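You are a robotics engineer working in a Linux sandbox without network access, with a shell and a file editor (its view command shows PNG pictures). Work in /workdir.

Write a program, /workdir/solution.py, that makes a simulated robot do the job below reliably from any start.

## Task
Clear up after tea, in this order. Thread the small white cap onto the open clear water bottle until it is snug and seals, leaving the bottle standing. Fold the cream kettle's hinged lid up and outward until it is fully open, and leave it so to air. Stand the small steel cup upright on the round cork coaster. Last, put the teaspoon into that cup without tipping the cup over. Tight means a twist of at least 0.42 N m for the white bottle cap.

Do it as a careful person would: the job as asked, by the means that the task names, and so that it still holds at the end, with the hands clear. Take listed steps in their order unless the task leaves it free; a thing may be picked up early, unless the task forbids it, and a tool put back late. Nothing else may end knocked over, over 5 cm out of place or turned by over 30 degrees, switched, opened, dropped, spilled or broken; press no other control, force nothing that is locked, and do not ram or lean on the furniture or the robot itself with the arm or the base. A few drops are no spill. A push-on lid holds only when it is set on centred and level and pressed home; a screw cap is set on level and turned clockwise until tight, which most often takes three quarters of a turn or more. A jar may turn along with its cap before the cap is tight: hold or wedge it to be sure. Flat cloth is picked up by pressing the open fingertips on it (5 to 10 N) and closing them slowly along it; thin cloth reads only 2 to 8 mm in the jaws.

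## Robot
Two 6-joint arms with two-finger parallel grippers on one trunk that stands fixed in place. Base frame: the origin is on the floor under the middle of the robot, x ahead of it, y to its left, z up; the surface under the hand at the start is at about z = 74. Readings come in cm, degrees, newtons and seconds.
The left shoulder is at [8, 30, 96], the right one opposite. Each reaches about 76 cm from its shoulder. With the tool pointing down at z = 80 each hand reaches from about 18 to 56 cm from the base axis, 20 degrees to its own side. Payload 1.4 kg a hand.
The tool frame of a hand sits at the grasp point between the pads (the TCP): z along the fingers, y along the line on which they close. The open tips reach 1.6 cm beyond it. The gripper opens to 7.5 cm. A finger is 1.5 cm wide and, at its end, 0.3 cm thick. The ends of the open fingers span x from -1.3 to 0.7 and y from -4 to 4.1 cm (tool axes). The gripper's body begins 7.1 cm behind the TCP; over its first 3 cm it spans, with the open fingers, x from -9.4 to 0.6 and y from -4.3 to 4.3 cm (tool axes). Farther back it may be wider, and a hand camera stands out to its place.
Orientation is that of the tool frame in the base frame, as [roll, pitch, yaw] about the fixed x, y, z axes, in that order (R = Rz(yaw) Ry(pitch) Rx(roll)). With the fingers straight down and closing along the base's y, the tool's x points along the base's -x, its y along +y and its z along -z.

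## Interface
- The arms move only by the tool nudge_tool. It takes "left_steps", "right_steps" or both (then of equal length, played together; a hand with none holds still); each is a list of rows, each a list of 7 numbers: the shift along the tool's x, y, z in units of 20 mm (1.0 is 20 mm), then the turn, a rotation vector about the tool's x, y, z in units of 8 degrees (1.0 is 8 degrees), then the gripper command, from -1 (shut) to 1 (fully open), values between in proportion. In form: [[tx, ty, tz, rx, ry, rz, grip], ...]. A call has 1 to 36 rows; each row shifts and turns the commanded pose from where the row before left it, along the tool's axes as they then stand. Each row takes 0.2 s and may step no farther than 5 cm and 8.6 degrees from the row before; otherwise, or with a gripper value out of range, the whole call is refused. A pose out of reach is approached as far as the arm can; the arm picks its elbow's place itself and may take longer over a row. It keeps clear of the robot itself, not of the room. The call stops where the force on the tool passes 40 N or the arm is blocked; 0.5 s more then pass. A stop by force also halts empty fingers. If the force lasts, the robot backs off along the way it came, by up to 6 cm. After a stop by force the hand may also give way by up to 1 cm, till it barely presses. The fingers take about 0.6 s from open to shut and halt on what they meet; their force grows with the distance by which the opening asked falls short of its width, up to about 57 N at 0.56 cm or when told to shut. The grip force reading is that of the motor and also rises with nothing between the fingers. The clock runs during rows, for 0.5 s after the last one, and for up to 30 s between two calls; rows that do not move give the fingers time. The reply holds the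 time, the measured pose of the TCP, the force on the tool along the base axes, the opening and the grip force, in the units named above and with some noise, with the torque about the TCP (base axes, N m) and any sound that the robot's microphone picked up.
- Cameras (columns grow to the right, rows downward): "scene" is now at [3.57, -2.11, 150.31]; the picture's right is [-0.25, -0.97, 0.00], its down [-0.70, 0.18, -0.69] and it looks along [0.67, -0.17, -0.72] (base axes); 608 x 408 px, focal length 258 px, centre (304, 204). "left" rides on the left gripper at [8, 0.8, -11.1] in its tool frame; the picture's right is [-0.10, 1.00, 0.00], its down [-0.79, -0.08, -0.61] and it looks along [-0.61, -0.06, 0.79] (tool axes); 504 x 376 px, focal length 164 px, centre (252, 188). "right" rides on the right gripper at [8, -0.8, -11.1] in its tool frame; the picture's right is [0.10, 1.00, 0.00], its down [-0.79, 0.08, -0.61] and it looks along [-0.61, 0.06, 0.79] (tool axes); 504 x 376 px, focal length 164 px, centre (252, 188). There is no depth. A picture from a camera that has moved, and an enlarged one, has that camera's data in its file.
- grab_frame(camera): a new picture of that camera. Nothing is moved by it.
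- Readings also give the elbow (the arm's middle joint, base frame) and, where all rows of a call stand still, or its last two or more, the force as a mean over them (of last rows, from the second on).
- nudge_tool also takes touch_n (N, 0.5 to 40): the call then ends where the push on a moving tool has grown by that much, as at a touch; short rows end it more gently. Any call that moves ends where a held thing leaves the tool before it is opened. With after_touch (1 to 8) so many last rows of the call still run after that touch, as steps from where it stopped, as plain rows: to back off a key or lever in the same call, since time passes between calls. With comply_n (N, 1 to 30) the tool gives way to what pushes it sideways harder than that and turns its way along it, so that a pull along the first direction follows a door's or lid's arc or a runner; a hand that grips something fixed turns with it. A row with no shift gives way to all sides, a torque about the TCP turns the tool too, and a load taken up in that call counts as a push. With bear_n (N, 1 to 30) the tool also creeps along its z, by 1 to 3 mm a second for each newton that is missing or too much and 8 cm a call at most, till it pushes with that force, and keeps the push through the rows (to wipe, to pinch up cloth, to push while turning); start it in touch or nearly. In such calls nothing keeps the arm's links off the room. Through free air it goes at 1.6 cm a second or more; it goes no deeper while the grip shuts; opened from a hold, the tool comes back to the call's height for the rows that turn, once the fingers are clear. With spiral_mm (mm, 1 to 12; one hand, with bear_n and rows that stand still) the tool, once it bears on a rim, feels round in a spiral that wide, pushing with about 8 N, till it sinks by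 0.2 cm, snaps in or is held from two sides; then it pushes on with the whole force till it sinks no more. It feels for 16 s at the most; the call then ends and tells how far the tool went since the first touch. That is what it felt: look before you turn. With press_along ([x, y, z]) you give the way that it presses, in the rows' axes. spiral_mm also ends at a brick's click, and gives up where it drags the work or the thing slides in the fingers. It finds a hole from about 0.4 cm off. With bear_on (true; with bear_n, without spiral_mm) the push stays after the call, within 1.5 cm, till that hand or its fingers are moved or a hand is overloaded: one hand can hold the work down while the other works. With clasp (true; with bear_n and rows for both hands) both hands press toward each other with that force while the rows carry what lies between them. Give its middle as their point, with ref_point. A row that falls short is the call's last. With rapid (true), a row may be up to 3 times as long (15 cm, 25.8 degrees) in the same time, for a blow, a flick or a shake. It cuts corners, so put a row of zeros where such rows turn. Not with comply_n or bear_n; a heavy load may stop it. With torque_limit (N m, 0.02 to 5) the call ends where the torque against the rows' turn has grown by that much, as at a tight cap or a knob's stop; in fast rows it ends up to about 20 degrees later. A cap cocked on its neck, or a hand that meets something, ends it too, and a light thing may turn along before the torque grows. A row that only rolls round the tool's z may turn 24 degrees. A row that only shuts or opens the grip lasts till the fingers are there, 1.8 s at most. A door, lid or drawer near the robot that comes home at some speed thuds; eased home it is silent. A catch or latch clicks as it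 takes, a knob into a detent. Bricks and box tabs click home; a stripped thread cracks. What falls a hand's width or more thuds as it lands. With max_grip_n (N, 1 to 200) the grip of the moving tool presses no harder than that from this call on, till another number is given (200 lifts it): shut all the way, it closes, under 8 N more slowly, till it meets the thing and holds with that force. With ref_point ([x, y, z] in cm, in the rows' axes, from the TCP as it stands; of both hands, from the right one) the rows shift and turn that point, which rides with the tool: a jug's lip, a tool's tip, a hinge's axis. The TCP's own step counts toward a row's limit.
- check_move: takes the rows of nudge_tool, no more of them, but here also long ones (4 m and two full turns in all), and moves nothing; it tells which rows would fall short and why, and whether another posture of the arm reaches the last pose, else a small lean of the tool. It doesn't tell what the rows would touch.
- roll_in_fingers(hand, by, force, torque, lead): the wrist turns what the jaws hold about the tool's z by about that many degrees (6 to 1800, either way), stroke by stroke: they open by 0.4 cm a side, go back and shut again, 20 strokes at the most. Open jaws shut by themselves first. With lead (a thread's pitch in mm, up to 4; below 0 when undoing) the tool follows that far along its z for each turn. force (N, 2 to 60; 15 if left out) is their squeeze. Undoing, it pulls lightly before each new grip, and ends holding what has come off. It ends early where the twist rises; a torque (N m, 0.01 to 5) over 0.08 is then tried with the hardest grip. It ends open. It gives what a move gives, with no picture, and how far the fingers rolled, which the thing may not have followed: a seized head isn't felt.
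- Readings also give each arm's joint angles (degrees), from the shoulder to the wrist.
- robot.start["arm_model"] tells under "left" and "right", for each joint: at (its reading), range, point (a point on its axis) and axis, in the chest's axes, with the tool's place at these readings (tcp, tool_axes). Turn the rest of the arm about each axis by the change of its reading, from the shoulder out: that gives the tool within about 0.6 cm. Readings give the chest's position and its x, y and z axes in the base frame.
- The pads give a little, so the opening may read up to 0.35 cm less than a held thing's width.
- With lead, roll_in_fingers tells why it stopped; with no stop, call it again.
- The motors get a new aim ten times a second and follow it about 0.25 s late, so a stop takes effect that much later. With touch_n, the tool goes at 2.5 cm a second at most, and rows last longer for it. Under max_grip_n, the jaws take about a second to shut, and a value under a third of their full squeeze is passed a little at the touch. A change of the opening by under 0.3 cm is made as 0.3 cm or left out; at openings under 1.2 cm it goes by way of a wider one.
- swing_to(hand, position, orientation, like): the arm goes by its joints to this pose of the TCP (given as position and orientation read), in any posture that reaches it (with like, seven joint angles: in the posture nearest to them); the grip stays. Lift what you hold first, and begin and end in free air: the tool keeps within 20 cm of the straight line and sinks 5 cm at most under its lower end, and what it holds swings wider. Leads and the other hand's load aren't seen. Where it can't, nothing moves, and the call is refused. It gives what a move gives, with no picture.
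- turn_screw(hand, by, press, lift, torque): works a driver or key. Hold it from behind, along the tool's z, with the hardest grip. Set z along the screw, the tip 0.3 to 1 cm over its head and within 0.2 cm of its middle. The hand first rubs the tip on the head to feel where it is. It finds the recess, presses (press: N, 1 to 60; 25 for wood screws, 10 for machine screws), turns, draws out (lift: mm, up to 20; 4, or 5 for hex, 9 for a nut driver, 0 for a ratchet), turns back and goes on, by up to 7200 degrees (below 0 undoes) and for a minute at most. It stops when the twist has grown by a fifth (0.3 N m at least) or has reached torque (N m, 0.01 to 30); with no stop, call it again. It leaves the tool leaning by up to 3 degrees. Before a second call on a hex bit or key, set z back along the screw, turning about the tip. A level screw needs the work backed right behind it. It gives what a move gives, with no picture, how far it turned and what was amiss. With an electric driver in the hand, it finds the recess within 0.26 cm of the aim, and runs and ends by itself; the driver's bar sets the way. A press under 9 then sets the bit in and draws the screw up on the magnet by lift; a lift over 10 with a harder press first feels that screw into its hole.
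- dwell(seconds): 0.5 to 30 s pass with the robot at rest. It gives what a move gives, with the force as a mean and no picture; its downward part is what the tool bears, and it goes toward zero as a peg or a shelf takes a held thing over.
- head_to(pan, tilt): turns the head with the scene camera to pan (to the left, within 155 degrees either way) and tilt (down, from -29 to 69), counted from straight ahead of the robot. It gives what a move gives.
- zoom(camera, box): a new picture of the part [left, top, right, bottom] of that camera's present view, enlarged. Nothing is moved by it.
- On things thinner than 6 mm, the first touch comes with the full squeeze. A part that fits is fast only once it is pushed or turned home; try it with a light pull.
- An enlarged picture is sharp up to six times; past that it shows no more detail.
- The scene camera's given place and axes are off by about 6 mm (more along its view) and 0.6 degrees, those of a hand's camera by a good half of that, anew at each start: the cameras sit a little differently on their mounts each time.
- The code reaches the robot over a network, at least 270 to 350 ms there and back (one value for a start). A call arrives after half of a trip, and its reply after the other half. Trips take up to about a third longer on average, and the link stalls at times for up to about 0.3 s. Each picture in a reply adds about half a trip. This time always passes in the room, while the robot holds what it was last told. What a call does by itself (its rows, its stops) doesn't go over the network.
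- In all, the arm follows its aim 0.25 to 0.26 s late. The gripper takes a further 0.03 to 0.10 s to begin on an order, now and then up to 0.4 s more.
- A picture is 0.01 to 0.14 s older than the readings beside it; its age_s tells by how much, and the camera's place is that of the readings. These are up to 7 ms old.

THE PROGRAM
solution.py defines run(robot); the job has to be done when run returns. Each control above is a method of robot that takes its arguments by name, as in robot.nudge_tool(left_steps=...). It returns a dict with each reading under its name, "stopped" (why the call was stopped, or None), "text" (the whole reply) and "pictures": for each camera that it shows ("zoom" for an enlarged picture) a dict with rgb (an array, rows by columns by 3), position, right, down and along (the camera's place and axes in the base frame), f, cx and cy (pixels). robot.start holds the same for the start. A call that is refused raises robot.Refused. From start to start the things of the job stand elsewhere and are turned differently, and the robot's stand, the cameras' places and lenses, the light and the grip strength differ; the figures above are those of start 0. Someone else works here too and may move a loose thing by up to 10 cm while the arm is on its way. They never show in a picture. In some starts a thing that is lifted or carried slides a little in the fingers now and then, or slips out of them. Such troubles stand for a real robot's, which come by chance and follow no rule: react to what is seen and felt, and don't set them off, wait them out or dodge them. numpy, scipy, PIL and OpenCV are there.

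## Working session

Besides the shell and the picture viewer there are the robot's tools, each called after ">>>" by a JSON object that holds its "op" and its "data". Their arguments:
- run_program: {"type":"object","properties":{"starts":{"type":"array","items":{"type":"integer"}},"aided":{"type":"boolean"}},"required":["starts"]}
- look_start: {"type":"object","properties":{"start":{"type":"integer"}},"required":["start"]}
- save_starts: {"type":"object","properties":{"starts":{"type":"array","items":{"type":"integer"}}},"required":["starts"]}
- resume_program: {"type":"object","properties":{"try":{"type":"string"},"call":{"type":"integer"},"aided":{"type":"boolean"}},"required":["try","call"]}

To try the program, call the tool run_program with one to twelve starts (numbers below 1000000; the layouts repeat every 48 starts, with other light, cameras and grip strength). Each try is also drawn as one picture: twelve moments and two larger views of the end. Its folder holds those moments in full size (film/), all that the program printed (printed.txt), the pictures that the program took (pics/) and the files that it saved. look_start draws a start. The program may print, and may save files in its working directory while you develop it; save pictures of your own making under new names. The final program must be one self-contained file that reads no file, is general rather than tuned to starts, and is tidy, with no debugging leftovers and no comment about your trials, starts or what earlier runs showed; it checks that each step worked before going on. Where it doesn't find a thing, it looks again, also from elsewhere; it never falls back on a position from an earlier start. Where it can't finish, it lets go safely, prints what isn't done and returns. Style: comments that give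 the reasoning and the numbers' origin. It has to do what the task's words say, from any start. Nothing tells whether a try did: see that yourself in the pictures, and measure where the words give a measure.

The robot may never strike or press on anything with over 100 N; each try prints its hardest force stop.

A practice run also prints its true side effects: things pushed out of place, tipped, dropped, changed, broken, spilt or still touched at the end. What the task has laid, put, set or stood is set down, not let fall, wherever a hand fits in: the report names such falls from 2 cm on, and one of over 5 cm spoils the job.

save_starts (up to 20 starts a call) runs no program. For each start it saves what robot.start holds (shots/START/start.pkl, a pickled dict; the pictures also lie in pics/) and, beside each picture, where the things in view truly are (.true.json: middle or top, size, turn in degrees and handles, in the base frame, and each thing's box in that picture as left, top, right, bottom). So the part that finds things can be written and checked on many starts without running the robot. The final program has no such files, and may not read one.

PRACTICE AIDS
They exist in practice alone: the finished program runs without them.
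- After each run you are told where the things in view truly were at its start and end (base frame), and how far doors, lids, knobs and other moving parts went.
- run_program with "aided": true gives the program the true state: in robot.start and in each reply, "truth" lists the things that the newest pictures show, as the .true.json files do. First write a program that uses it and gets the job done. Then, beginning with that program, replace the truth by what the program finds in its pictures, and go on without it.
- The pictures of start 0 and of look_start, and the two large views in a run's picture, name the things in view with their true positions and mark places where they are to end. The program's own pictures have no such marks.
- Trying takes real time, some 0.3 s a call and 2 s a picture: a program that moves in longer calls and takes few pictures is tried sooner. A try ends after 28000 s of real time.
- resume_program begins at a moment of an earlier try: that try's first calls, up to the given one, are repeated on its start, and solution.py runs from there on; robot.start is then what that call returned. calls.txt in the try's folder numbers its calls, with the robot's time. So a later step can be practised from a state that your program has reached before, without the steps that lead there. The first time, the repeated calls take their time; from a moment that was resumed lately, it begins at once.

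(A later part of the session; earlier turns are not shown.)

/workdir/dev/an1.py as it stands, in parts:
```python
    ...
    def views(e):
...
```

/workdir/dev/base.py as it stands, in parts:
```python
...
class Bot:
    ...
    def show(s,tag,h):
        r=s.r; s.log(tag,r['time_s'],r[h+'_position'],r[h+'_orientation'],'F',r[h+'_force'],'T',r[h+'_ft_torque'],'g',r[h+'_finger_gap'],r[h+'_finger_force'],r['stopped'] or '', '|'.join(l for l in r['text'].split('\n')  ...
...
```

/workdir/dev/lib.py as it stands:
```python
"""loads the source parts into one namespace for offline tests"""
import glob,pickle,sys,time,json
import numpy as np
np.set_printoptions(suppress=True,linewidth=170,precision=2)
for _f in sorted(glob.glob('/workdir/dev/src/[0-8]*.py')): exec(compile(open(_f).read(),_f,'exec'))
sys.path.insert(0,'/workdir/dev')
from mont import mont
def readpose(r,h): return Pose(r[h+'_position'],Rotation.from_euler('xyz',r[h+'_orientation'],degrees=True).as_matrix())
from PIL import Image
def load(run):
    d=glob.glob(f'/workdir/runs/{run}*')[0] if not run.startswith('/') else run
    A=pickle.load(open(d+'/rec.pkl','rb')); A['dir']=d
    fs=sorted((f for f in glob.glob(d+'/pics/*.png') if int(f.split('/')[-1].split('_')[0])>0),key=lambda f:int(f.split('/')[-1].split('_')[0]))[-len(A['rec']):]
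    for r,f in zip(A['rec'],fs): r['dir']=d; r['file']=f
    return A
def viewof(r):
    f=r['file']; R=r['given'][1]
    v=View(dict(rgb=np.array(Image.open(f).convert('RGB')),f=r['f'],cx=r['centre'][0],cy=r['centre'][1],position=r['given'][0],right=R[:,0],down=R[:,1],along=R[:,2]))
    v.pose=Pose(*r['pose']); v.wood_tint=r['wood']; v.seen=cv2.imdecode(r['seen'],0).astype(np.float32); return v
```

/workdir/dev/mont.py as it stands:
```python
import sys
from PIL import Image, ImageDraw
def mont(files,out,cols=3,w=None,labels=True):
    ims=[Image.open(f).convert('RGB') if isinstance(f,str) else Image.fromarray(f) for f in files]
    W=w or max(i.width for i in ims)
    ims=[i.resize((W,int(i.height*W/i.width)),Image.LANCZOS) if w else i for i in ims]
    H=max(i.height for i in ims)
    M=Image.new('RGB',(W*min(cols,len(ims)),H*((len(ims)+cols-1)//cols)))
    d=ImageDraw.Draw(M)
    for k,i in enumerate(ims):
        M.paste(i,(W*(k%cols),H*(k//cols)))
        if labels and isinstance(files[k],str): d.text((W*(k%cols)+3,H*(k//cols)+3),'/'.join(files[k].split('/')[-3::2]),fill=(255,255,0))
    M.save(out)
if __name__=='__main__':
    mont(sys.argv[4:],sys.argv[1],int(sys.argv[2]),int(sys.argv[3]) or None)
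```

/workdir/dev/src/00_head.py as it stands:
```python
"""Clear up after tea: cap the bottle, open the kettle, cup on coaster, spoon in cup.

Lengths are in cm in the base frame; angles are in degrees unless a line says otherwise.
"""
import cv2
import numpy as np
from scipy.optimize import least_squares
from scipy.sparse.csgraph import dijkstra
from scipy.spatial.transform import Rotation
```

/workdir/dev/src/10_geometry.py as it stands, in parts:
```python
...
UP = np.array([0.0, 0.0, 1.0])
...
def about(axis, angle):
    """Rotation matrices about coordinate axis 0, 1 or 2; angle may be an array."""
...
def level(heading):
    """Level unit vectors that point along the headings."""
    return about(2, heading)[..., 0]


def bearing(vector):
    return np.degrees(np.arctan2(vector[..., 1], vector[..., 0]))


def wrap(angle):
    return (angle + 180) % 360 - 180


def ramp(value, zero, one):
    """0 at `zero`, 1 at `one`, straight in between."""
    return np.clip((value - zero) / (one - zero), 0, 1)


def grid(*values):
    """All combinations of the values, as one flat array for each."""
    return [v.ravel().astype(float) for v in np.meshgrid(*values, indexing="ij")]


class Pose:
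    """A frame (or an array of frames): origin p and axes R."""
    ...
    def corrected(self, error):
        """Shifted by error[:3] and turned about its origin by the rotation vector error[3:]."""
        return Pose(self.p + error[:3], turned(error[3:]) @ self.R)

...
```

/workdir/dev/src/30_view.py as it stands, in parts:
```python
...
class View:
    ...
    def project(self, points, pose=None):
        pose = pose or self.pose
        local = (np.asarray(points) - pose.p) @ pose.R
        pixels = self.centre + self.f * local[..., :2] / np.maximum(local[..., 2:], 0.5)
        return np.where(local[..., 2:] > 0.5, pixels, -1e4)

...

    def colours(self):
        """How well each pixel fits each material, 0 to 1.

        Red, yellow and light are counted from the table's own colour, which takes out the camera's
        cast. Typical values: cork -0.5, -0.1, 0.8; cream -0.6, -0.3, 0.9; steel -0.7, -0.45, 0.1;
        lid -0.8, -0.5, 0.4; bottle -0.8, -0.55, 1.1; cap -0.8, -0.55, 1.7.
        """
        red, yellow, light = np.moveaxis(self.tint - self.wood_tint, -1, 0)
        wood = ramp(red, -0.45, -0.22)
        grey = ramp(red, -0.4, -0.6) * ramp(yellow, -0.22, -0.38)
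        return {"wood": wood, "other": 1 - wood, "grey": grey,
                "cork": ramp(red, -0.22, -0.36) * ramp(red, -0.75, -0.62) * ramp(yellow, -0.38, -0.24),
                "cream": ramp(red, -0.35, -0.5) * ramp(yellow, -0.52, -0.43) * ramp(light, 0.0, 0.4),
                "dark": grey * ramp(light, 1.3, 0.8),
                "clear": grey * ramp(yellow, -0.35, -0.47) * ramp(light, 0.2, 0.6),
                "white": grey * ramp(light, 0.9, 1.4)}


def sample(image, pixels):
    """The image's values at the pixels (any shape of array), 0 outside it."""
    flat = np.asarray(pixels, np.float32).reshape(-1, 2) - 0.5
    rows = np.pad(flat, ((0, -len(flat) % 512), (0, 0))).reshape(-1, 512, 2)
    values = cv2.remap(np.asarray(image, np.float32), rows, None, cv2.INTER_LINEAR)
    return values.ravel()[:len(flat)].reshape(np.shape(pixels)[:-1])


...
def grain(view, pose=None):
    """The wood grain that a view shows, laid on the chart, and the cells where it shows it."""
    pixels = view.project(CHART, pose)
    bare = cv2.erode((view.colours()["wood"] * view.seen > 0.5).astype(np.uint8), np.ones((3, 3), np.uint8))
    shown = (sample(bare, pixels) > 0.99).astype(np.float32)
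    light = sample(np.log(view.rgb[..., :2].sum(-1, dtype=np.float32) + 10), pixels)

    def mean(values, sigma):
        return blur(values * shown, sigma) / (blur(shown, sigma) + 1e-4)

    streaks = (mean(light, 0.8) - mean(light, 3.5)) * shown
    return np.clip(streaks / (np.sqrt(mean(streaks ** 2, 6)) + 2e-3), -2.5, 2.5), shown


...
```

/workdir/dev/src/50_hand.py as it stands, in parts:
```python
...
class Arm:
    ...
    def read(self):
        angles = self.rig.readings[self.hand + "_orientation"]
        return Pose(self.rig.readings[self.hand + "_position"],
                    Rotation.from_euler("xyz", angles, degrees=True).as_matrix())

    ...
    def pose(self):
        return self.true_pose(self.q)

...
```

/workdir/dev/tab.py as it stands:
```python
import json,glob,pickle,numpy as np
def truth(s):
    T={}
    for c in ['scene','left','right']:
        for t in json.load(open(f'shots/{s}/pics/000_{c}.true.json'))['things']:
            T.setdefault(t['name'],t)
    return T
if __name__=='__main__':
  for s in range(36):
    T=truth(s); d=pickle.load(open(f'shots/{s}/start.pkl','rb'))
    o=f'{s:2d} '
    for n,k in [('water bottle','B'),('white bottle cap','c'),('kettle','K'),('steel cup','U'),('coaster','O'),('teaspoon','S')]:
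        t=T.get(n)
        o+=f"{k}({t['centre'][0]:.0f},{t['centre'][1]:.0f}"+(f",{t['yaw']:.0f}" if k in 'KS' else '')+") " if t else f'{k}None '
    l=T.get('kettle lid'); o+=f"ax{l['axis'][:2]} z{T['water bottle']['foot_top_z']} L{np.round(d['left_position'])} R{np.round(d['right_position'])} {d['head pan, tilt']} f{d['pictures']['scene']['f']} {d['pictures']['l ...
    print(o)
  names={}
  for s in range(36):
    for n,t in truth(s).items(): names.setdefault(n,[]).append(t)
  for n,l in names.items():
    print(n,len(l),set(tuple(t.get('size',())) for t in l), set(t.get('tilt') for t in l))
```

View /workdir/dev/v.png

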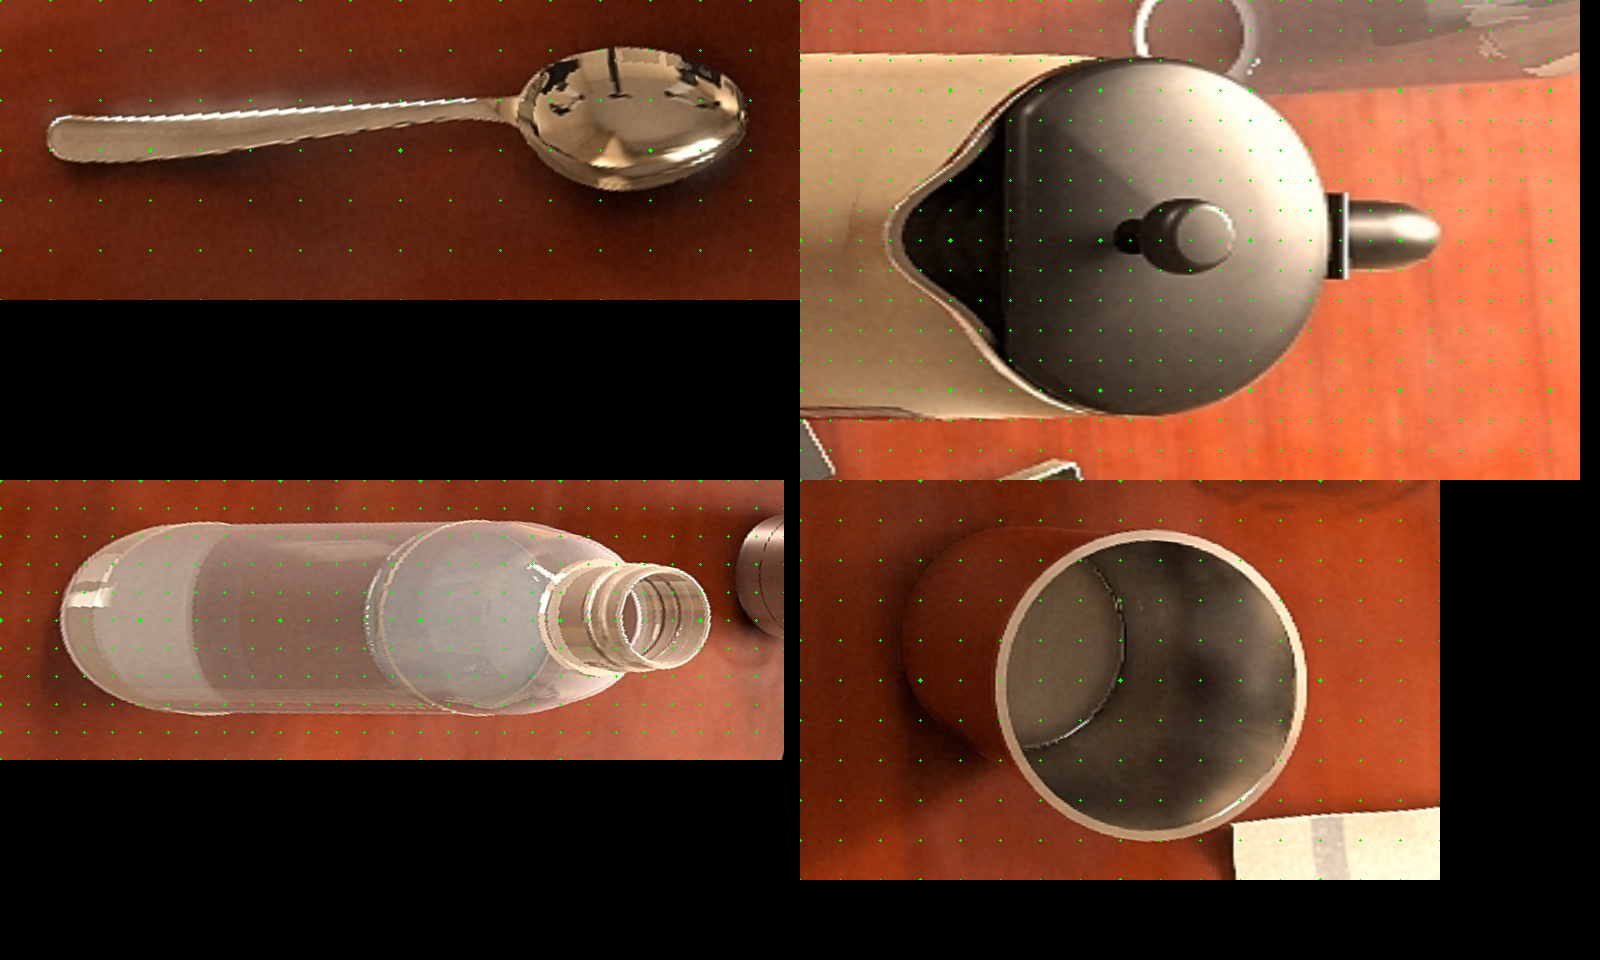

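```bash
cd /workdir && python3 dev/tab.py | head -60; python3 - <<'E'
import json
d=json.load(open('shots/0/pics/000_scene.true.json'))
for t in (d if isinstance(d,list) else d.get('things',d)): print(t)
E
ls runs/010_start60 runs/010_start60/pics | head -60; nproc
```

```text
 0 B(45,2) c(55,16) K(68,-10,0) U(47,-33) O(48,-9) S(36,-13,81) ax[0.0, 1.0] z[74.0, 91.9] L[39. 30. 89.] R[ 40. -30.  88.] [-14.5, 46.2] f258.5 164.3
 1 B(44,25) c(54,26) K(67,0,0) U(53,-18) O(44,5) S(30,-0,-108) ax[0.0, 1.0] z[74.0, 91.9] L[31. 30. 88.] R[ 39. -30.  88.] [-2.4, 53.3] f285.5 164.3
 2 B(56,4) c(55,16) K(68,-10,0) U(53,-29) O(47,-14) S(33,-14,62) ax[0.0, 1.0] z[74.0, 91.9] L[40. 30. 88.] R[ 39. -30.  88.] [-3.7, 53.7] f294.2 164.3
 3 B(41,9) c(39,19) K(66,10,45) U(56,-23) O(51,-5) S(43,-16,101) ax[-0.71, 0.71] z[74.0, 91.9] L[40. 30. 89.] R[ 40. -30.  88.] [-16.8, 61.1] f293.8 164.3
 4 B(40,24) c(51,26) K(64,0,0) U(35,-18) O(45,1) S(31,-4,39) ax[0.0, 1.0] z[74.0, 91.9] L[31. 30. 89.] R[ 40. -30.  88.] [-6.0, 59.4] f281.8 164.3
 5 B(39,9) c(51,21) K(64,-5,0) U(45,-28) O(45,-6) S(28,-7,84) ax[0.0, 1.0] z[74.0, 91.9] L[40. 30. 89.] R[ 40. -30.  88.] [7.4, 55.6] f268.1 164.3
 6 B(50,15) c(62,21) K(75,-5,0) U(47,-22) O(52,-4) S(34,-10,67) ax[0.0, 1.0] z[74.0, 91.9] L[40. 30. 88.] R[ 40. -30.  87.] [6.6, 54.6] f263.1 164.3
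 7 B(48,19) c(59,21) K(72,-5,0) U(57,-26) O(55,-2) S(30,-10,-151) ax[0.0, 1.0] z[74.0, 91.9] L[40. 30. 88.] R[ 40. -30.  87.] [-16.8, 51.9] f240.4 164.3
 8 B(58,13) c(51,25) K(64,-1,0) U(55,-21) O(44,-6) S(34,-3,82) ax[0.0, 1.0] z[74.0, 91.9] L[40. 30. 89.] R[ 40. -30.  88.] [7.2, 54.2] f255.0 164.3
 9 B(42,16) c(51,18) K(64,-8,0) U(41,-25) O(42,-8) S(30,4,118) ax[0.0, 1.0] z[74.0, 91.9] L[40. 30. 88.] R[ 39. -30.  88.] [-14.4, 61.2] f241.7 164.3
10 B(60,11) c(56,21) K(69,-5,0) U(42,-21) O(50,-4) S(29,2,52) ax[0.0, 1.0] z[74.0, 91.9] L[40. 30. 89.] R[ 40. -30.  87.] [2.3, 54.3] f312.5 164.3
11 B(40,19) c(51,19) K(64,-7,0) U(43,-36) O(42,-3) S(31,-2,69) ax[0.0, 1.0] z[74.0, 91.9] L[40. 30. 89.] R[ 40. -30.  88.] [-3.4, 54.5] f287.2 164.3
12 B(62,18) c(57,26) K(70,0,0) U(52,-16) O(51,4) S(37,1,-101) ax[0.0, 1.0] z[74.0, 91.9] L[40. 30. 89.] R[ 40. -30.  88.] [-9.6, 57.3] f286.3 164.3
13 B(48,10) c(62,21) K(75,-5,0) U(58,-14) O(57,-1) S(34,-7,-164) ax[0.0, 1.0] z[74.0, 91.9] L[40. 30. 89.] R[ 40. -30.  88.] [22.6, 55.4] f244.9 164.3
14 B(42,22) c(56,21) K(69,-5,0) U(49,-25) O(48,5) S(31,-15,61) ax[0.0, 1.0] z[74.0, 91.9] L[40. 30. 89.] R[ 40. -30.  89.] [12.4, 56.5] f301.5 164.3
15 B(50,18) c(60,16) K(73,-10,0) U(56,-38) O(44,-7) S(36,-20,14) ax[0.0, 1.0] z[74.0, 91.9] L[40. 30. 89.] R[ 40. -30.  88.] [2.3, 53.2] f302.5 164.3
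16 B(43,23) c(56,25) K(69,-1,0) U(47,-15) O(49,3) S(36,-6,-83) ax[0.0, 1.0] z[74.0, 91.9] L[31. 30. 88.] R[ 40. -30.  88.] [0.4, 52.1] f283.1 164.3
17 B(35,6) c(51,18) K(64,-8,0) U(52,-24) O(44,-11) S(32,-9,83) ax[0.0, 1.0] z[74.0, 91.9] L[40. 30. 89.] R[ 40. -30.  88.] [7.4, 57.6] f311.8 164.3
18 B(54,11) c(62,16) K(75,-10,0) U(57,-30) O(54,-14) S(38,-6,166) ax[0.0, 1.0] z[74.0, 91.9] L[40. 30. 89.] R[ 40. -30.  88.] [-2.8, 52.2] f248.2 164.3
19 B(50,9) c(60,16) K(73,-10,0) U(51,-29) O(54,-10) S(40,-10,-146) ax[0.0, 1.0] z[74.0, 91.9] L[40. 30. 88.] R[ 40. -30.  88.] [-25.5, 59.1] f247.0 164.3
20 B(46,-0) c(51,16) K(64,-10,0) U(53,-36) O(44,-13) S(33,-16,90) ax[0.0, 1.0] z[74.0, 91.9] L[40. 30. 89.] R[ 40. -30.  88.] [-10.3, 47.6] f285.5 164.3
21 B(45,7) c(39,19) K(67,10,45) U(59,-21) O(50,-3) S(34,-6,-58) ax[-0.71, 0.71] z[74.0, 91.9] L[40. 30. 88.] R[ 40. -30.  88.] [1.9, 60.5] f242.9 164.3
22 B(54,9) c(56,21) K(69,-5,0) U(48,-34) O(49,-10) S(36,-4,-86) ax[0.0, 1.0] z[74.0, 91.9] L[40. 30. 88.] R[ 40. -30.  88.] [-12.7, 44.5] f245.9 164.3
23 B(59,8) c(56,18) K(69,-8,0) U(49,-31) O(50,-10) S(32,-12,95) ax[0.0, 1.0] z[74.0, 91.9] L[40. 30. 88.] R[ 40. -30.  88.] [-11.7, 47.3] f260.3 164.3
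24 B(48,11) c(61,21) K(74,-5,0) U(50,-31) O(52,-0) S(36,-4,33) ax[0.0, 1.0] z[74.0, 91.9] L[39. 30. 89.] R[ 39. -30.  88.] [1.2, 50.7] f300.0 164.3
25 B(58,9) c(51,21) K(64,-5,0) U(50,-24) O(44,-6) S(28,7,-163) ax[0.0, 1.0] z[74.0, 91.9] L[40. 30. 89.] R[ 40. -30.  88.] [9.1, 51.6] f259.3 164.3
26 B(35,8) c(54,21) K(68,-5,0) U(45,-28) O(48,4) S(36,-10,-77) ax[0.0, 1.0] z[74.0, 91.9] L[40. 30. 89.] R[ 40. -30.  88.] [1.5, 53.5] f270.0 164.3
27 B(46,15) c(55,16) K(68,-10,0) U(50,-34) O(46,-14) S(30,2,96) ax[0.0, 1.0] z[74.0, 91.9] L[40. 30. 89.] R[ 40. -30.  88.] [-4.4, 50.9] f228.3 164.3
28 B(28,14) c(48,21) K(61,-5,0) U(42,-28) O(42,-6) S(28,-1,-113) ax[0.0, 1.0] z[74.0, 91.9] L[40. 30. 89.] R[ 40. -30.  88.] [-8.6, 53.1] f233.8 164.3
29 B(35,20) c(51,26) K(64,0,0) U(57,-21) O(46,4) S(32,12,-7) ax[0.0, 1.0] z[74.0, 91.9] L[40. 30. 88.] R[ 39. -30.  88.] [14.8, 58.3] f254.1 164.3
30 B(57,12) c(59,21) K(72,-5,0) U(42,-23) O(40,-1) S(32,-15,-104) ax[0.0, 1.0] z[74.0, 91.9] L[40. 30. 89.] R[ 40. -30.  87.] [8.7, 51.5] f235.9 164.3
31 B(49,11) c(58,21) K(71,-5,0) U(56,-26) O(53,-11) S(37,-6,55) ax[0.0, 1.0] z[74.0, 91.9] L[40. 30. 88.] R[ 40. -30.  88.] [-16.6, 53.3] f286.1 164.3
32 B(62,11) c(61,21) K(74,-5,0) U(51,-29) O(53,-4) S(43,-10,-92) ax[0.0, 1.0] z[74.0, 91.9] L[40. 30. 89.] R[ 40. -30.  88.] [-11.6, 42.2] f260.3 164.3
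33 B(38,16) c(56,26) K(69,0,0) U(40,-24) O(50,4) S(35,-0,62) ax[0.0, 1.0] z[74.0, 91.9] L[40. 30. 88.] R[ 40. -30.  88.] [-12.1, 52.9] f308.7 164.3
34 B(46,22) c(56,20) K(69,-6,0) U(41,-20) O(49,-7) S(37,-4,68) ax[0.0, 1.0] z[74.0, 91.9] L[40. 30. 89.] R[ 39. -30.  89.] [-0.5, 47.9] f228.8 164.3
35 B(27,10) c(46,20) K(59,-6,0) U(36,-22) O(39,4) S(25,-10,40) ax[0.0, 1.0] z[74.0, 91.9] L[40. 30. 89.] R[ 40. -30.  88.] [-8.7, 60.5] f268.0 164.3
water bottle 36 {(6.9, 6.7, 17.9)} {0}
kettle lid 36 {()} {None}
steel cup 36 {(7.4, 7.2, 5.2)} {0}
coaster 36 {(10.0, 10.0, 0.6)} {0}
teaspoon 36 {(14.0, 2.9, 1.4)} {0}
white bottle cap 36 {(4.3, 4.3, 1.7)} {0}
wipe pack lid 35 {()} {None}
wet wipe pack 35 {(21.6, 11.8, 5.1)} {0}
battery 30 {(4.4, 1.0, 1.0)} {0}
kettle switch 34 {()} {None}
kettle 36 {(21.9, 15.6, 19.6)} {0}
drying cloth 26 {()} {None}
used battery box 33 {(8.0, 6.0, 4.5)} {0}
steel flask 2 {(6.4, 6.4, 21.3)} {0}
blue bottle cap 2 {(3.6, 3.6, 1.6)} {0}
frosted bottle 2 {(6.0, 6.0, 16.3)} {0}
white strainer collar 2 {(6.4, 6.2, 3.7)} {180}
crumpled wipe 2 {()} {None}
{'name': 'water bottle', 'centre': [45.2, 2.3, 82.9], 'size': [6.9, 6.7, 17.9], 'yaw': 82.0, 'tilt': 0, 'foot_top_z': [74.0, 91.9], 'box': [242, 246, 270, 292]}
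{'name': 'kettle lid', 'centre': [65.2, -9.9, 93.9], 'handles': [[63.6, -10.0, 96.2]], 'moves': 'turns', 'axis': [0.0, 1.0, 0.0], 'pivot': [71.1, -10.0, 93.9], 'now': -0.0, 'shut_open': [0.0, 82.0], 'box': [265, 177, 301, 202]}
{'name': 'steel cup', 'centre': [46.9, -33.3, 76.6], 'size': [7.4, 7.2, 5.2], 'yaw': 36.0, 'tilt': 0, 'foot_top_z': [74.0, 79.2], 'box': [353, 239, 376, 264]}
{'name': 'coaster', 'centre': [47.6, -8.7, 74.3], 'size': [10.0, 10.0, 0.6], 'yaw': 169.0, 'tilt': 0, 'foot_top_z': [74.0, 74.6], 'box': [277, 256, 307, 283]}
{'name': 'teaspoon', 'centre': [36.5, -13.0, 74.7], 'size': [14.0, 2.9, 1.4], 'yaw': 81.0, 'tilt': 0, 'foot_top_z': [74.0, 75.4], 'handles': [[36.2, -14.9, 74.7]], 'box': [290, 293, 335, 302]}
{'name': 'white bottle cap', 'centre': [54.9, 16.0, 74.8], 'size': [4.3, 4.3, 1.7], 'yaw': -180.0, 'tilt': 0, 'foot_top_z': [74.0, 75.7], 'box': [208, 258, 222, 271]}
{'name': 'wipe pack lid', 'centre': [69.5, 36.5, 79.0], 'handles': [[72.5, 37.7, 79.0]], 'moves': 'turns', 'axis': [0.37, -0.93, 0.0], 'pivot': [66.9, 35.5, 78.9], 'now': -0.0, 'shut_open': [0.0, 150.0], 'box': [136, 224, 167, 245]}
{'name': 'wet wipe pack', 'centre': [69.5, 36.5, 76.6], 'size': [21.6, 11.8, 5.1], 'yaw': 112.0, 'tilt': 0, 'foot_top_z': [74.0, 79.1], 'box': [130, 217, 190, 250]}
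{'name': 'battery', 'centre': [55.5, -56.0, 74.5], 'size': [4.4, 1.0, 1.0], 'yaw': 90.0, 'tilt': 0, 'foot_top_z': [74.0, 75.0], 'box': [403, 223, 415, 227]}
{'name': 'battery', 'centre': [58.0, -56.0, 74.5], 'size': [4.4, 1.0, 1.0], 'yaw': -100.0, 'tilt': 0, 'foot_top_z': [74.0, 75.0], 'box': [399, 219, 411, 222]}
{'name': 'kettle switch', 'centre': [70.4, -19.7, 76.2], 'handles': [[70.7, -20.1, 76.6]], 'moves': 'turns', 'axis': [0.87, 0.5, 0.0], 'pivot': [68.5, -16.3, 76.2], 'now': -0.0, 'shut_open': [0.0, 14.0], 'box': [305, 207, 312, 214]}
{'name': 'kettle', 'centre': [68.0, -10.0, 83.8], 'size': [21.9, 15.6, 19.6], 'yaw': 0.0, 'tilt': 0, 'foot_top_z': [74.0, 93.6], 'handles': [[77.4, -10.0, 85.3]], 'box': [265, 172, 307, 246]}
{'name': 'drying cloth', 'centre': [72.9, -42.2, 74.1], 'corners': [[62.7, -57.2, 74.1], [88.2, -52.1, 74.3], [83.5, -26.3, 74.2], [57.9, -31.3, 74.5]], 'top_z': 74.5, 'own_corners': [[83.5, -26.3, 74.2], [57.9, -31.3, 74.5], [62.7, -57.2, 74.1], [88.2, -52.1, 74.3]], 'lies_open': 1.0, 'box': [316, 180, 402, 232]}
{'name': 'used battery box', 'centre': [53.0, -65.5, 76.2], 'size': [8.0, 6.0, 4.5], 'yaw': -180.0, 'tilt': 0, 'foot_top_z': [74.0, 78.5], 'box': [422, 214, 426, 226]}
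runs/010_start60:
calls.txt
film
film.png
log.txt
pics
printed.txt
rec.pkl
solution.py

runs/010_start60/pics:
000_left.json
000_left.png
000_right.json
000_right.png
000_scene.json
000_scene.png
007_scene.json
007_scene.png
008_zoom.json
008_zoom.png
009_zoom.json
009_zoom.png
010_left.json
010_left.png
012_left.json
012_left.png
015_left.json
015_left.png
019_left.json
019_left.png
023_left.json
023_left.png
026_left.json
026_left.png
029_left.json
029_left.png
032_right.json
032_right.png
035_right.json
035_right.png
039_right.json
039_right.png
043_right.json
043_right.png
046_right.json
046_right.png
050_right.json
050_right.png
053_right.json
053_right.png
055_zoom.json
055_zoom.png
056_zoom.json
056_zoom.png
057_zoom.json
057_zoom.png
059_zoom.json
059_zoom.png
060_zoom.json
2
```

```bash
cd /workdir && cat > dev/t1.py <<'E'
exec(open('/workdir/dev/lib.py').read())
ims=[]
for run in ['009_start3','010_start49','010_start55','010_start58','010_start63','010_start83']:
    A=load(run)
    for r in A['rec']:
        if r['tag']=='over': ims.append(viewof(r).rgb)
mont(ims,'dev/v.png',3,608)
E
python3 dev/t1.py
```

```text
(no output)
```

View /workdir/dev/v.png

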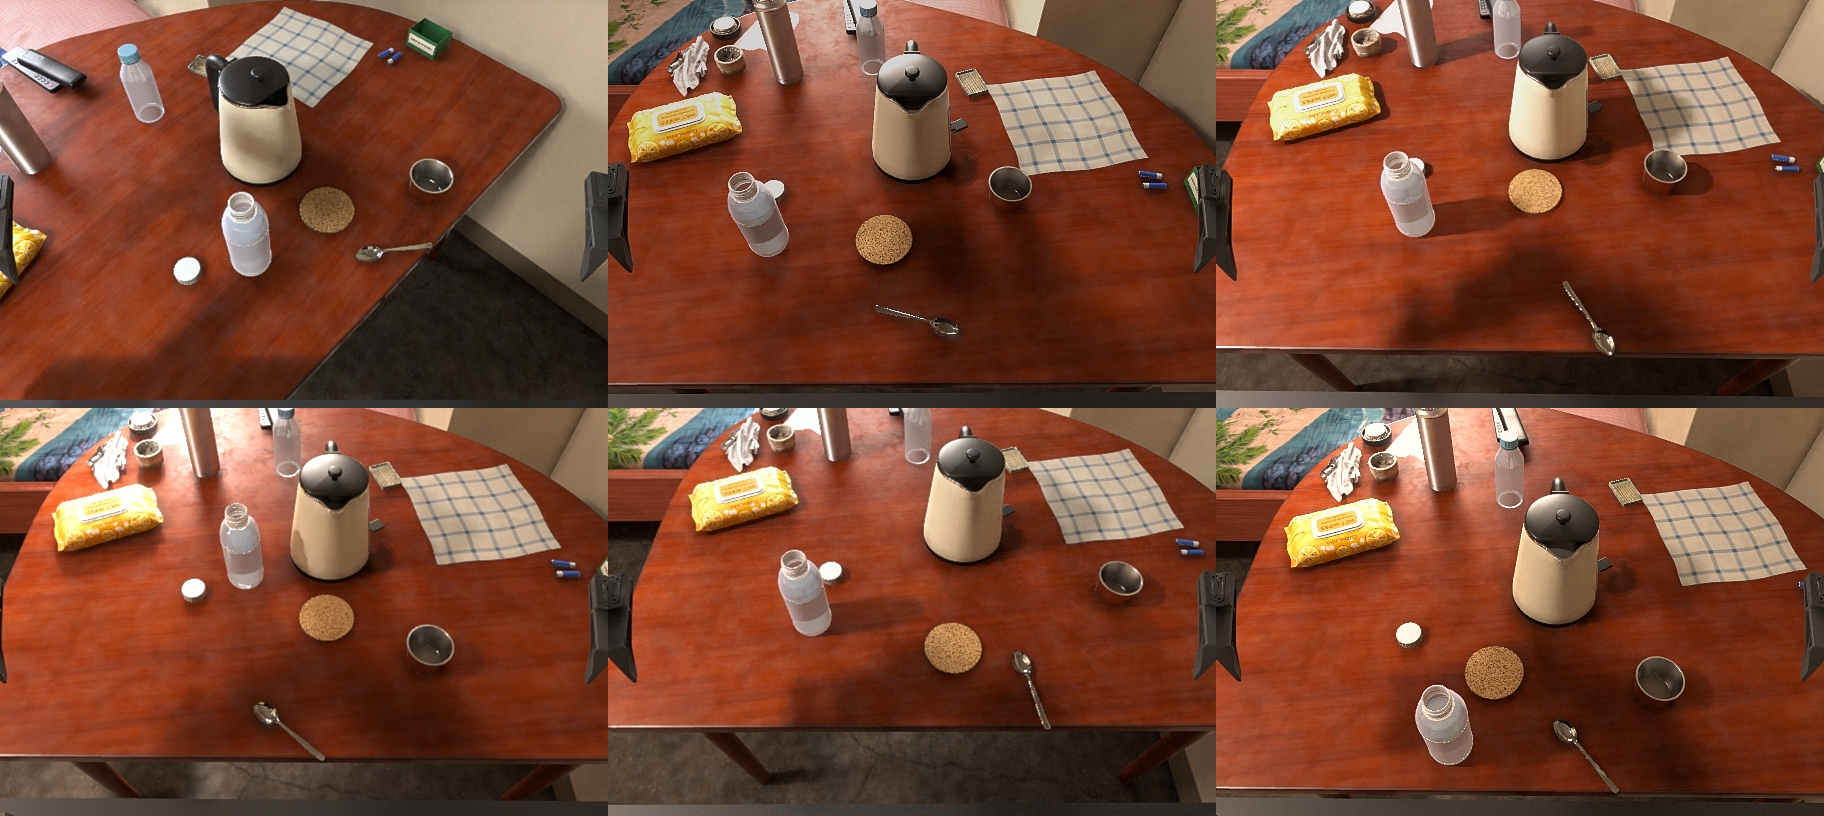

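```bash
cd /workdir && cat > dev/src/40_things.py <<'E'


# ---------------------------------------------------------------------------- things

def ring(radius, z, x=0.0, length=None):
    """Points round a level circle, or round an ellipse with the half `length` along x."""
    return level(np.arange(0, 360, 7.5)) * [length or radius, radius, 0] + [x, 0, z]


def lathe(*profile):
    return np.vstack([ring(radius, z) for radius, z in profile])


def mirrored(*points):
    return np.vstack([points, np.array(points) * [1, -1, 1]])


class Shape:
    """A thing's look in its own frame (origin under its middle, x along its heading).

    Its outline is that of convex `pieces`; `posts` (x, radius, height) cover it as an obstacle.
    `inset` is how far inside the outline its colour is looked for.
    """

    def __init__(self, colour, pieces, posts, inset=0.5, is_round=True):
        self.colour, self.pieces, self.posts, self.inset, self.is_round = colour, pieces, posts, inset, is_round


# All sizes were measured in calibrated close-ups.
BOTTLE_HEIGHT, CAP_HEIGHT, CUP_HEIGHT, CUP_RADIUS, COASTER_HEIGHT = 17.9, 1.7, 5.2, 3.7, 0.6
NECK = lathe((1.85, 15.0), (1.85, BOTTLE_HEIGHT))
BOTTLE = Shape("clear", [lathe((3.1, 0), (3.4, 0.6), (3.4, 12.5), (3.0, 13.8), (2.1, 15.0)), NECK],
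               [(0, 3.4, 14.0), (0, 2.2, BOTTLE_HEIGHT + 0.4)])
CAP = Shape("white", [lathe((2.15, 0), (2.15, CAP_HEIGHT))], [(0, 2.2, CAP_HEIGHT)])
COASTER = Shape("cork", [lathe((5.0, 0), (5.0, COASTER_HEIGHT))], [(0, 5.0, COASTER_HEIGHT)])
# The cup's outer wall mirrors what it stands on, so only its rim and inside show.
CUP = Shape("grey", [ring(CUP_RADIUS, CUP_HEIGHT)], [(0, CUP_RADIUS, CUP_HEIGHT)])
SPOON = Shape("other", [mirrored([-7, 0.3, 0.3], [-6.6, 0.47, 0.3], [-4, 0.42, 0.6]),
                        mirrored([-4, 0.42, 0.6], [2.4, 0.22, 1.2]), ring(1.45, 1.2, 4.65, 2.35)],
              [(-5.5, 1.5, 0.8), (-2.5, 1.5, 1.2), (0.5, 1.5, 1.4), (4.6, 2.4, 1.4)], inset=0.25, is_round=False)
# The kettle heads from its spout to its handle. It is known by its dark lid and the spout's dark mouth.
KETTLE_HEIGHT = 19.6
KETTLE_BODY = lathe((7.8, 0), (7.8, 2), (6.1, KETTLE_HEIGHT))
KETTLE = Shape("lid", [np.vstack([ring(6.0, KETTLE_HEIGHT + 0.2), ring(3.5, KETTLE_HEIGHT + 1.1)]),
                       mirrored([-8.2, 0.5, KETTLE_HEIGHT], [-4.5, 3.9, KETTLE_HEIGHT])],
               [(0, 7.9, 6), (0, 7.3, 13), (0, 6.6, 21), (-6.5, 2.4, 19.8), (-1.25, 1.4, 22.9), (10, 4.2, 21)],
               is_round=False)

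# The ways in which a thing on the table can be off, each scaled by how far it may be.
ON_TABLE = np.diag([3.0, 3.0, 0, 0, 0, 20.0])


def hulls(view, pieces):
    return [piece[cv2.convexHull(view.project(piece).astype(np.float32), returnPoints=False).ravel()]
            for piece in pieces]


def outline(view, pieces, spacing):
    """Points along the outline that the view has of convex pieces, and the outward normals there."""
    rims = hulls(view, pieces)
    points, normals = [], []
    for rim in rims:
        edges = np.roll(rim, -1, 0) - rim
        across = np.cross(edges, rim - view.pose.p)
        run = np.r_[0, np.cumsum(np.linalg.norm(across, axis=1) / np.linalg.norm(rim - view.pose.p, axis=1))]
        at = np.arange(spacing / 2, run[-1], spacing)
        k = np.searchsorted(run, at) - 1
        along = rim[k] + edges[k] * ((at - run[k]) / np.diff(run)[k])[:, None]
        outward = across[k] / np.linalg.norm(across[k], axis=1, keepdims=True)
        free = np.ones(len(at), bool)
        for other in rims:
            if other is not rim:
                walls = np.cross(np.roll(other, -1, 0) - other, other - view.pose.p)
                free &= ((along + 0.1 * outward - view.pose.p) @ walls.T > 0).any(1)
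        points.append(along[free])
        normals.append(outward[free])
    return np.vstack(points), np.vstack(normals)


class Thing:
    """A shape at a pose; `fit` is the share of its visible outline that the pictures confirmed."""

    def __init__(self, shape, pose, fit=0.0, shown=0.0):
        self.shape, self.pose, self.fit, self.shown = shape, pose, fit, shown

    @property
    def p(self):
        return self.pose.p

    def pieces(self):
        return [self.pose.at(piece) for piece in self.shape.pieces]

    def points(self):
        return np.vstack(self.pieces())

    def posts(self):
        return [(*self.pose.at([x, 0, 0])[:2], radius, self.p[2] + height) for x, radius, height in self.shape.posts]

    def hide(self, view):
        """Masks it in a view, so that it isn't taken for the edge of something else."""
        body = [self.pose.at(KETTLE_BODY)] if self.shape is KETTLE else []
        for rim in hulls(view, self.pieces() + body):
            pixels = np.clip(view.project(rim), -5000, 5000).astype(np.int32)
            if pixels.min() > -5000:
                cv2.fillConvexPoly(view.seen, pixels, 0)

    def edges(self, view, reach):
        """The outline's visible points and normals, and how far outward the picture has its edge there."""
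        points, normals = outline(view, self.pieces(), 0.25)
        steps = np.linspace(-1.5, 1.5, 37) * reach
        pixels = view.project(points[:, None] + steps[:, None] * normals[:, None])
        colour, seen = sample(view.colours[self.shape.colour], pixels), sample(view.seen, pixels) > 0.99
        window = np.r_[np.ones(3), 0, -np.ones(3)] / 3
        drop = cv2.filter2D(colour, -1, window[None], borderType=cv2.BORDER_REPLICATE)
        drop *= cv2.erode(seen.astype(np.uint8), np.ones((1, 7), np.uint8))
        best = (drop * np.exp(-0.25 * (steps / reach) ** 2)).argmax(1)
        near = np.maximum(drop, 0) ** 2 * (np.abs(np.arange(37) - best[:, None]) <= 3)
        offset = near @ steps / (near.sum(1) + 1e-9)
        shown = seen[:, 14:23].all(1)
        return points[shown], normals[shown], np.where(drop.max(1) > 0.2, offset, 9.0)[shown], shown.mean()

    def fitted(self, views, ways=ON_TABLE, reach=1.0):
        """The thing moved along `ways` till its outline lies on the edges in the views."""
        thing, amounts = self, np.zeros(len(ways))
        for reach in np.maximum(reach * np.array([1, 1, 0.6, 0.4, 0.25, 0.25]), 0.25):
            *found, shown = zip(*(thing.edges(view, reach) for view in views))
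            points, normals, offsets = (np.concatenate(part) for part in found)
            slopes = np.hstack([normals, np.radians(np.cross(points - thing.p, normals))]) @ ways.T
            change = np.zeros(len(ways))
            for scale in reach * np.array([1.5, 0.8, 0.4, 0.25, 0.25]):
                weights = (offsets < 9) / (1 + ((offsets - slopes @ change) / scale) ** 2) ** 2 / 0.15 ** 2
                change = np.linalg.solve(slopes.T * weights @ slopes + np.eye(len(ways)),
                                         slopes.T * weights @ offsets - amounts)
            amounts += change
            agree = np.abs(offsets - slopes @ change) < 0.15
            thing = Thing(self.shape, self.pose.corrected(amounts @ ways), agree.sum() / max(len(agree), 20), max(shown))
        return thing


def scan(view, shape, spots, count=3):
    """The likeliest few places for a shape among the spots: its colour inside its outline, none outside."""
    colour = view.colours[shape.colour]
    middle = spots.mean(0)
    facing = bearing(middle - view.pose.p)
    points, normals = outline(view, Thing(shape, Pose(middle, about(2, facing))).pieces(), 0.7)
    inner, outer = ((points + way * normals - middle) @ about(2, facing) for way in (-shape.inset, 0.6))
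    core = view.project(spots + inner[:, 2].mean() * UP)
    spots = spots[sample(colour, core) + 1 - sample(view.seen, core) > 0.3]
    turns = [0] if shape.is_round else np.arange(0, 360, 6.0)
    scores = np.zeros((len(turns), len(spots)))
    for k, turn in enumerate(turns if len(spots) else []):
        poses = Pose(spots[:, None], about(2, bearing(spots - view.pose.p) + turn)[:, None])
        inside, outside = view.project(poses.at(inner)), view.project(poses.at(outer))
        seen = sample(view.seen, inside) * sample(view.seen, outside)
        contrast = sample(colour, inside) - sample(colour, outside)
        scores[k] = (contrast * seen).sum(1) / np.maximum(seen.sum(1), 0.7 * len(inner))
    best = []
    while len(best) < count and scores.size and scores.max() > 0.15:
        k, n = np.unravel_index(scores.argmax(), scores.shape)
        heading = bearing(spots[n] - view.pose.p) + turns[k]
        best.append(Thing(shape, Pose(spots[n], about(2, heading)), scores[k, n]))
        scores[:, np.linalg.norm(spots - spots[n], axis=1) < 3] = 0
    return best
E
python3 - <<'E'
import re
p='/workdir/dev/src/30_view.py'; s=open(p).read()
s=s.replace("    def colours(self):","    @cached_property\n    def colours(self):").replace("view.colours()[","view.colours[")
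s=s.replace('''        return {"wood": wood, "other": 1 - wood, "grey": grey,''','''        cream = ramp(red, -0.35, -0.5) * ramp(yellow, -0.52, -0.43) * ramp(light, 0.0, 0.4)
        return {"wood": wood, "other": 1 - wood, "grey": grey, "cream": cream, "lid": (1 - wood) * (1 - cream),''')
s=s.replace('''                "cream": ramp(red, -0.35, -0.5) * ramp(yellow, -0.52, -0.43) * ramp(light, 0.0, 0.4),\n''','')
open(p,'w').write(s)
p='/workdir/dev/src/00_head.py'; s=open(p).read()
s=s.replace('import cv2\n','from functools import cached_property\n\nimport cv2\n'); open(p,'w').write(s)
E
cat >> dev/lib.py <<'E'
def draw(view,things,scale=1,reach=0.25):
    im=cv2.resize(view.rgb,None,fx=scale,fy=scale,interpolation=cv2.INTER_CUBIC).copy()
    for t in things:
        p,n,o,_=t.edges(view,reach)
        for a in view.project(p): cv2.circle(im,tuple(int(v) for v in a*scale),1,(0,255,0),-1)
        for a in view.project((p+n*o[:,None])[o<9]): cv2.circle(im,tuple(int(v) for v in a*scale),1,(0,120,255),-1)
    return im
NAMES={'kettle':'kettle','bottle':'water bottle','coaster':'coaster','cup':'steel cup','spoon':'teaspoon','cap':'white bottle cap'}
def truthxy(T,n):
    t=T[NAMES[n]]; c=np.array(t['centre'][:2])
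    if n=='kettle': c=c-3.15*level(t['yaw'])[:2]
    return c,t['yaw']
RUNS=['009_start3']+[f'010_start{k}' for k in (49,55,58,60,63,69,76,83)]
E
cat > dev/t2.py <<'E'
exec(open('/workdir/dev/lib.py').read())
SH=dict(kettle=KETTLE,bottle=BOTTLE,coaster=COASTER,cup=CUP,spoon=SPOON,cap=CAP)
spots=np.column_stack(grid(np.arange(18,80,0.5),np.arange(-48,40,0.5),[74]))
ims={n:[] for n in SH}
for run in RUNS:
    A=load(run); R={r['tag']:r for r in A['rec']}; T=R['over']['truth']
    v=viewof(R['over']); found={}
    print(run)
    for n,sh in SH.items():
        t0=time.time(); c=scan(v,sh,spots); t1=time.time()
        tr,yaw=truthxy(T,n)
        if not c: print('  ',n,'none'); continue
        z=viewof(R[NAMES[n]])
        for o in found.values(): o.hide(z)
        f=c[0].fitted([z]); found[n]=f; f.hide(v)
        print(f'   {n:8s}',[round(float(k.fit),2) for k in c],c[0].p[:2]-tr,'fit',f.p[:2]-tr,'' if sh.is_round else round(wrap(bearing(f.pose.R[:,0])-yaw),1),round(f.fit,2),round(f.shown,2),f't {t1-t0:.2f} {time.time()-t1:.2f}')
        ims[n].append(draw(z,[f]))
for n in SH: mont(ims[n],f'dev/f_{n}.png',3,608)
E
python3 dev/t2.py
```

```text
009_start3
   kettle   [0.53, 0.41, 0.39] [0.23 0.63] fit [-0.06  0.47] 4.7 0.69 1.0 t 2.87 0.03
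   bottle   [0.99, 0.64, 0.44] [-0.3  0.4] fit [-0.49  0.34]  0.82 1.0 t 0.03 0.03
   coaster  [1.0, 0.22, 0.21] [-0.3  0.2] fit [-0.35  0.31]  1.0 1.0 t 0.04 0.03
   cup      [0.92, 0.49, 0.41] [ 0.  -0.1] fit [-0.37  0.2 ]  0.43 1.0 t 0.04 0.03
   spoon    [0.78, 0.59, 0.49] [-0.3  0.1] fit [-0.49  0.17] 0.5 0.87 1.0 t 3.17 0.03
   cap      [0.95, 0.19] [-0.3  0.8] fit [-0.61  0.36]  0.63 1.0 t 0.01 0.03
010_start49
   kettle   [0.73, 0.39, 0.38] [1.05 0.  ] fit [ 0.87 -0.04] -0.2 0.64 1.0 t 3.54 0.03
   bottle   [0.9, 0.38, 0.23] [1.  0.4] fit [0.47 0.13]  0.82 1.0 t 0.05 0.03
   coaster  [1.0] [0.9 0. ] fit [ 0.49 -0.  ]  0.98 1.0 t 0.02 0.03
   cup      [0.82, 0.63, 0.47] [0.3 0. ] fit [0.53 0.04]  0.46 1.0 t 0.03 0.03
   spoon    [0.92, 0.61, 0.54] [0.4 0. ] fit [ 0.31 -0.18] 0.2 0.73 1.0 t 2.40 0.03
   cap      [0.67, 0.32, 0.28] [1.  0.5] fit [0.43 0.13]  0.54 0.61 t 0.02 0.03
010_start55
   kettle   [0.65, 0.39, 0.38] [ 1.35 -0.5 ] fit [ 1.12 -0.52] -0.7 0.6 1.0 t 2.67 0.03
   bottle   [0.91, 0.39, 0.38] [1.1 0. ] fit [0.65 0.03]  0.82 1.0 t 0.04 0.03
   coaster  [1.0, 0.31, 0.31] [ 0.7 -0.1] fit [ 0.55 -0.23]  1.0 1.0 t 0.03 0.03
   cup      [0.62, 0.45, 0.33] [-0.3 -0.5] fit [ 0.14 -0.54]  0.44 1.0 t 0.03 0.03
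   spoon    [0.9, 0.64, 0.63] [0. 0.] fit [-0.01 -0.14] -0.9 0.86 1.0 t 2.46 0.03
   cap      [0.41, 0.21, 0.18] [1.3 0. ] fit [ 0.73 -0.05]  0.73 0.39 t 0.01 0.03
010_start58
   kettle   [0.72, 0.39, 0.35] [ 0.85 -0.5 ] fit [ 1.23 -0.31] 1.1 0.61 1.0 t 3.38 0.03
   bottle   [0.98, 0.47, 0.4] [ 0.8 -0.4] fit [ 1.14 -0.22]  0.1 1.0 t 0.05 0.03
   coaster  [1.0, 0.25, 0.25] [ 0.5 -0.4] fit [ 0.47 -0.34]  1.0 1.0 t 0.02 0.03
   cup      [0.92, 0.51, 0.45] [ 0.4 -0.2] fit [ 0.26 -0.27]  0.45 1.0 t 0.04 0.03
   spoon    [0.91, 0.63, 0.55] [ 0.  -0.5] fit [ 0.36 -0.24] -0.1 0.9 1.0 t 2.73 0.03
   cap      [0.84, 0.33, 0.24] [1.3 0. ] fit [1.8  0.18]  0.51 1.0 t 0.02 0.03
010_start60
   kettle   [0.68, 0.44, 0.42] [1.15 0.  ] fit [1.21 0.09] 0.6 0.73 1.0 t 3.39 0.03
   bottle   [0.98, 0.53, 0.37] [0.6 0.2] fit [1.53 0.55]  0.51 1.0 t 0.05 0.03
   coaster  [1.0, 0.18, 0.16] [0.6 0.2] fit [0.62 0.1 ]  0.98 1.0 t 0.02 0.03
   cup      [0.8, 0.54, 0.54] [1.1 0. ] fit [ 0.56 -0.03]  0.45 1.0 t 0.03 0.03
   spoon    [0.97, 0.65, 0.5] [ 0.5 -0.1] fit [ 0.43 -0.06] -1.0 0.61 1.0 t 2.16 0.04
   cap      [0.64, 0.4, 0.39] [1.1 0.5] fit [0.57 0.29]  0.51 1.0 t 0.02 0.03
010_start63
   kettle   [0.8, 0.37, 0.36] [ 1.45 -0.5 ] fit [ 1.45 -0.33] 0.5 0.58 1.0 t 3.27 0.03
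   bottle   [0.88, 0.36, 0.33] [0.3 0.2] fit [0.5 0.1]  0.83 1.0 t 0.04 0.03
   coaster  [1.0, 0.28, 0.27] [ 0.5 -0.1] fit [ 0.44 -0.25]  1.0 1.0 t 0.02 0.03
   cup      [0.84, 0.5, 0.39] [ 0.9 -0.9] fit [ 0.46 -0.86]  0.47 1.0 t 0.04 0.03
   spoon    [0.89, 0.66, 0.62] [-0.2 -0.5] fit [ 0.28 -0.43] 0.4 0.92 1.0 t 2.86 0.03
   cap      [0.7, 0.22, 0.16] [0.9 0.5] fit [0.61 0.05]  0.51 0.82 t 0.01 0.03
010_start69
   kettle   [0.5, 0.42, 0.38] [1.63 0.73] fit [1.5  0.37] -1.8 0.65 1.0 t 2.91 0.03
   bottle   [0.97, 0.72, 0.61] [0.4 0.2] fit [0.31 0.17]  0.75 0.88 t 0.03 0.03
   coaster  [1.0, 0.27, 0.25] [0.7 0.2] fit [ 0.45 -0.03]  0.94 1.0 t 0.04 0.03
   cup      [0.86, 0.5, 0.41] [ 0.8 -0.4] fit [ 0.52 -0.44]  0.41 1.0 t 0.04 0.03
   spoon    [0.89, 0.6, 0.52] [0.1 0. ] fit [ 0.16 -0.25] 0.1 0.92 1.0 t 3.05 0.03
   cap      [0.81, 0.2, 0.18] [0.6 0.4] fit [0.87 0.9 ]  0.56 1.0 t 0.01 0.02
010_start76
   kettle   [0.88, 0.39, 0.38] [0.15 0.  ] fit [-0.1   0.14] 5.2 0.75 1.0 t 3.04 0.03
   bottle   [0.97, 0.39, 0.33] [-0.4  0.4] fit [-0.69  0.14]  0.86 1.0 t 0.05 0.03
   coaster  [1.0, 0.31, 0.27] [-0.5  0. ] fit [-0.54 -0.01]  1.0 1.0 t 0.03 0.03
   cup      [0.91, 0.51, 0.43] [-0.3 -0.6] fit [-0.47 -0.1 ]  0.45 1.0 t 0.04 0.03
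   spoon    [0.84, 0.63, 0.53] [-0.9 -0.5] fit [-0.76 -0.12] -0.1 0.89 1.0 t 2.68 0.03
   cap      [0.76, 0.21, 0.19] [-0.4  0.5] fit [0.31 0.77]  0.53 1.0 t 0.02 0.03
010_start83
   kettle   [0.76, 0.34, 0.32] [1.05 0.4 ] fit [0.6  0.27] 5.4 0.71 1.0 t 3.26 0.03
   bottle   [0.96, 0.41, 0.29] [0.1 0.5] fit [0.02 0.38]  0.81 1.0 t 0.05 0.03
   coaster  [1.0, 0.28, 0.27] [0.3 0.7] fit [0.13 0.38]  1.0 1.0 t 0.02 0.03
   cup      [0.9, 0.52, 0.49] [ 0.4 -0.2] fit [0.12 0.23]  0.45 1.0 t 0.03 0.03
   spoon    [0.87, 0.68, 0.53] [0.2 0.2] fit [-0.    0.16] -0.1 0.96 1.0 t 2.49 0.03
   cap      [0.91, 0.57, 0.22] [0.5 0.9] fit [1.1  1.04]  0.53 1.0 t 0.02 0.03
```

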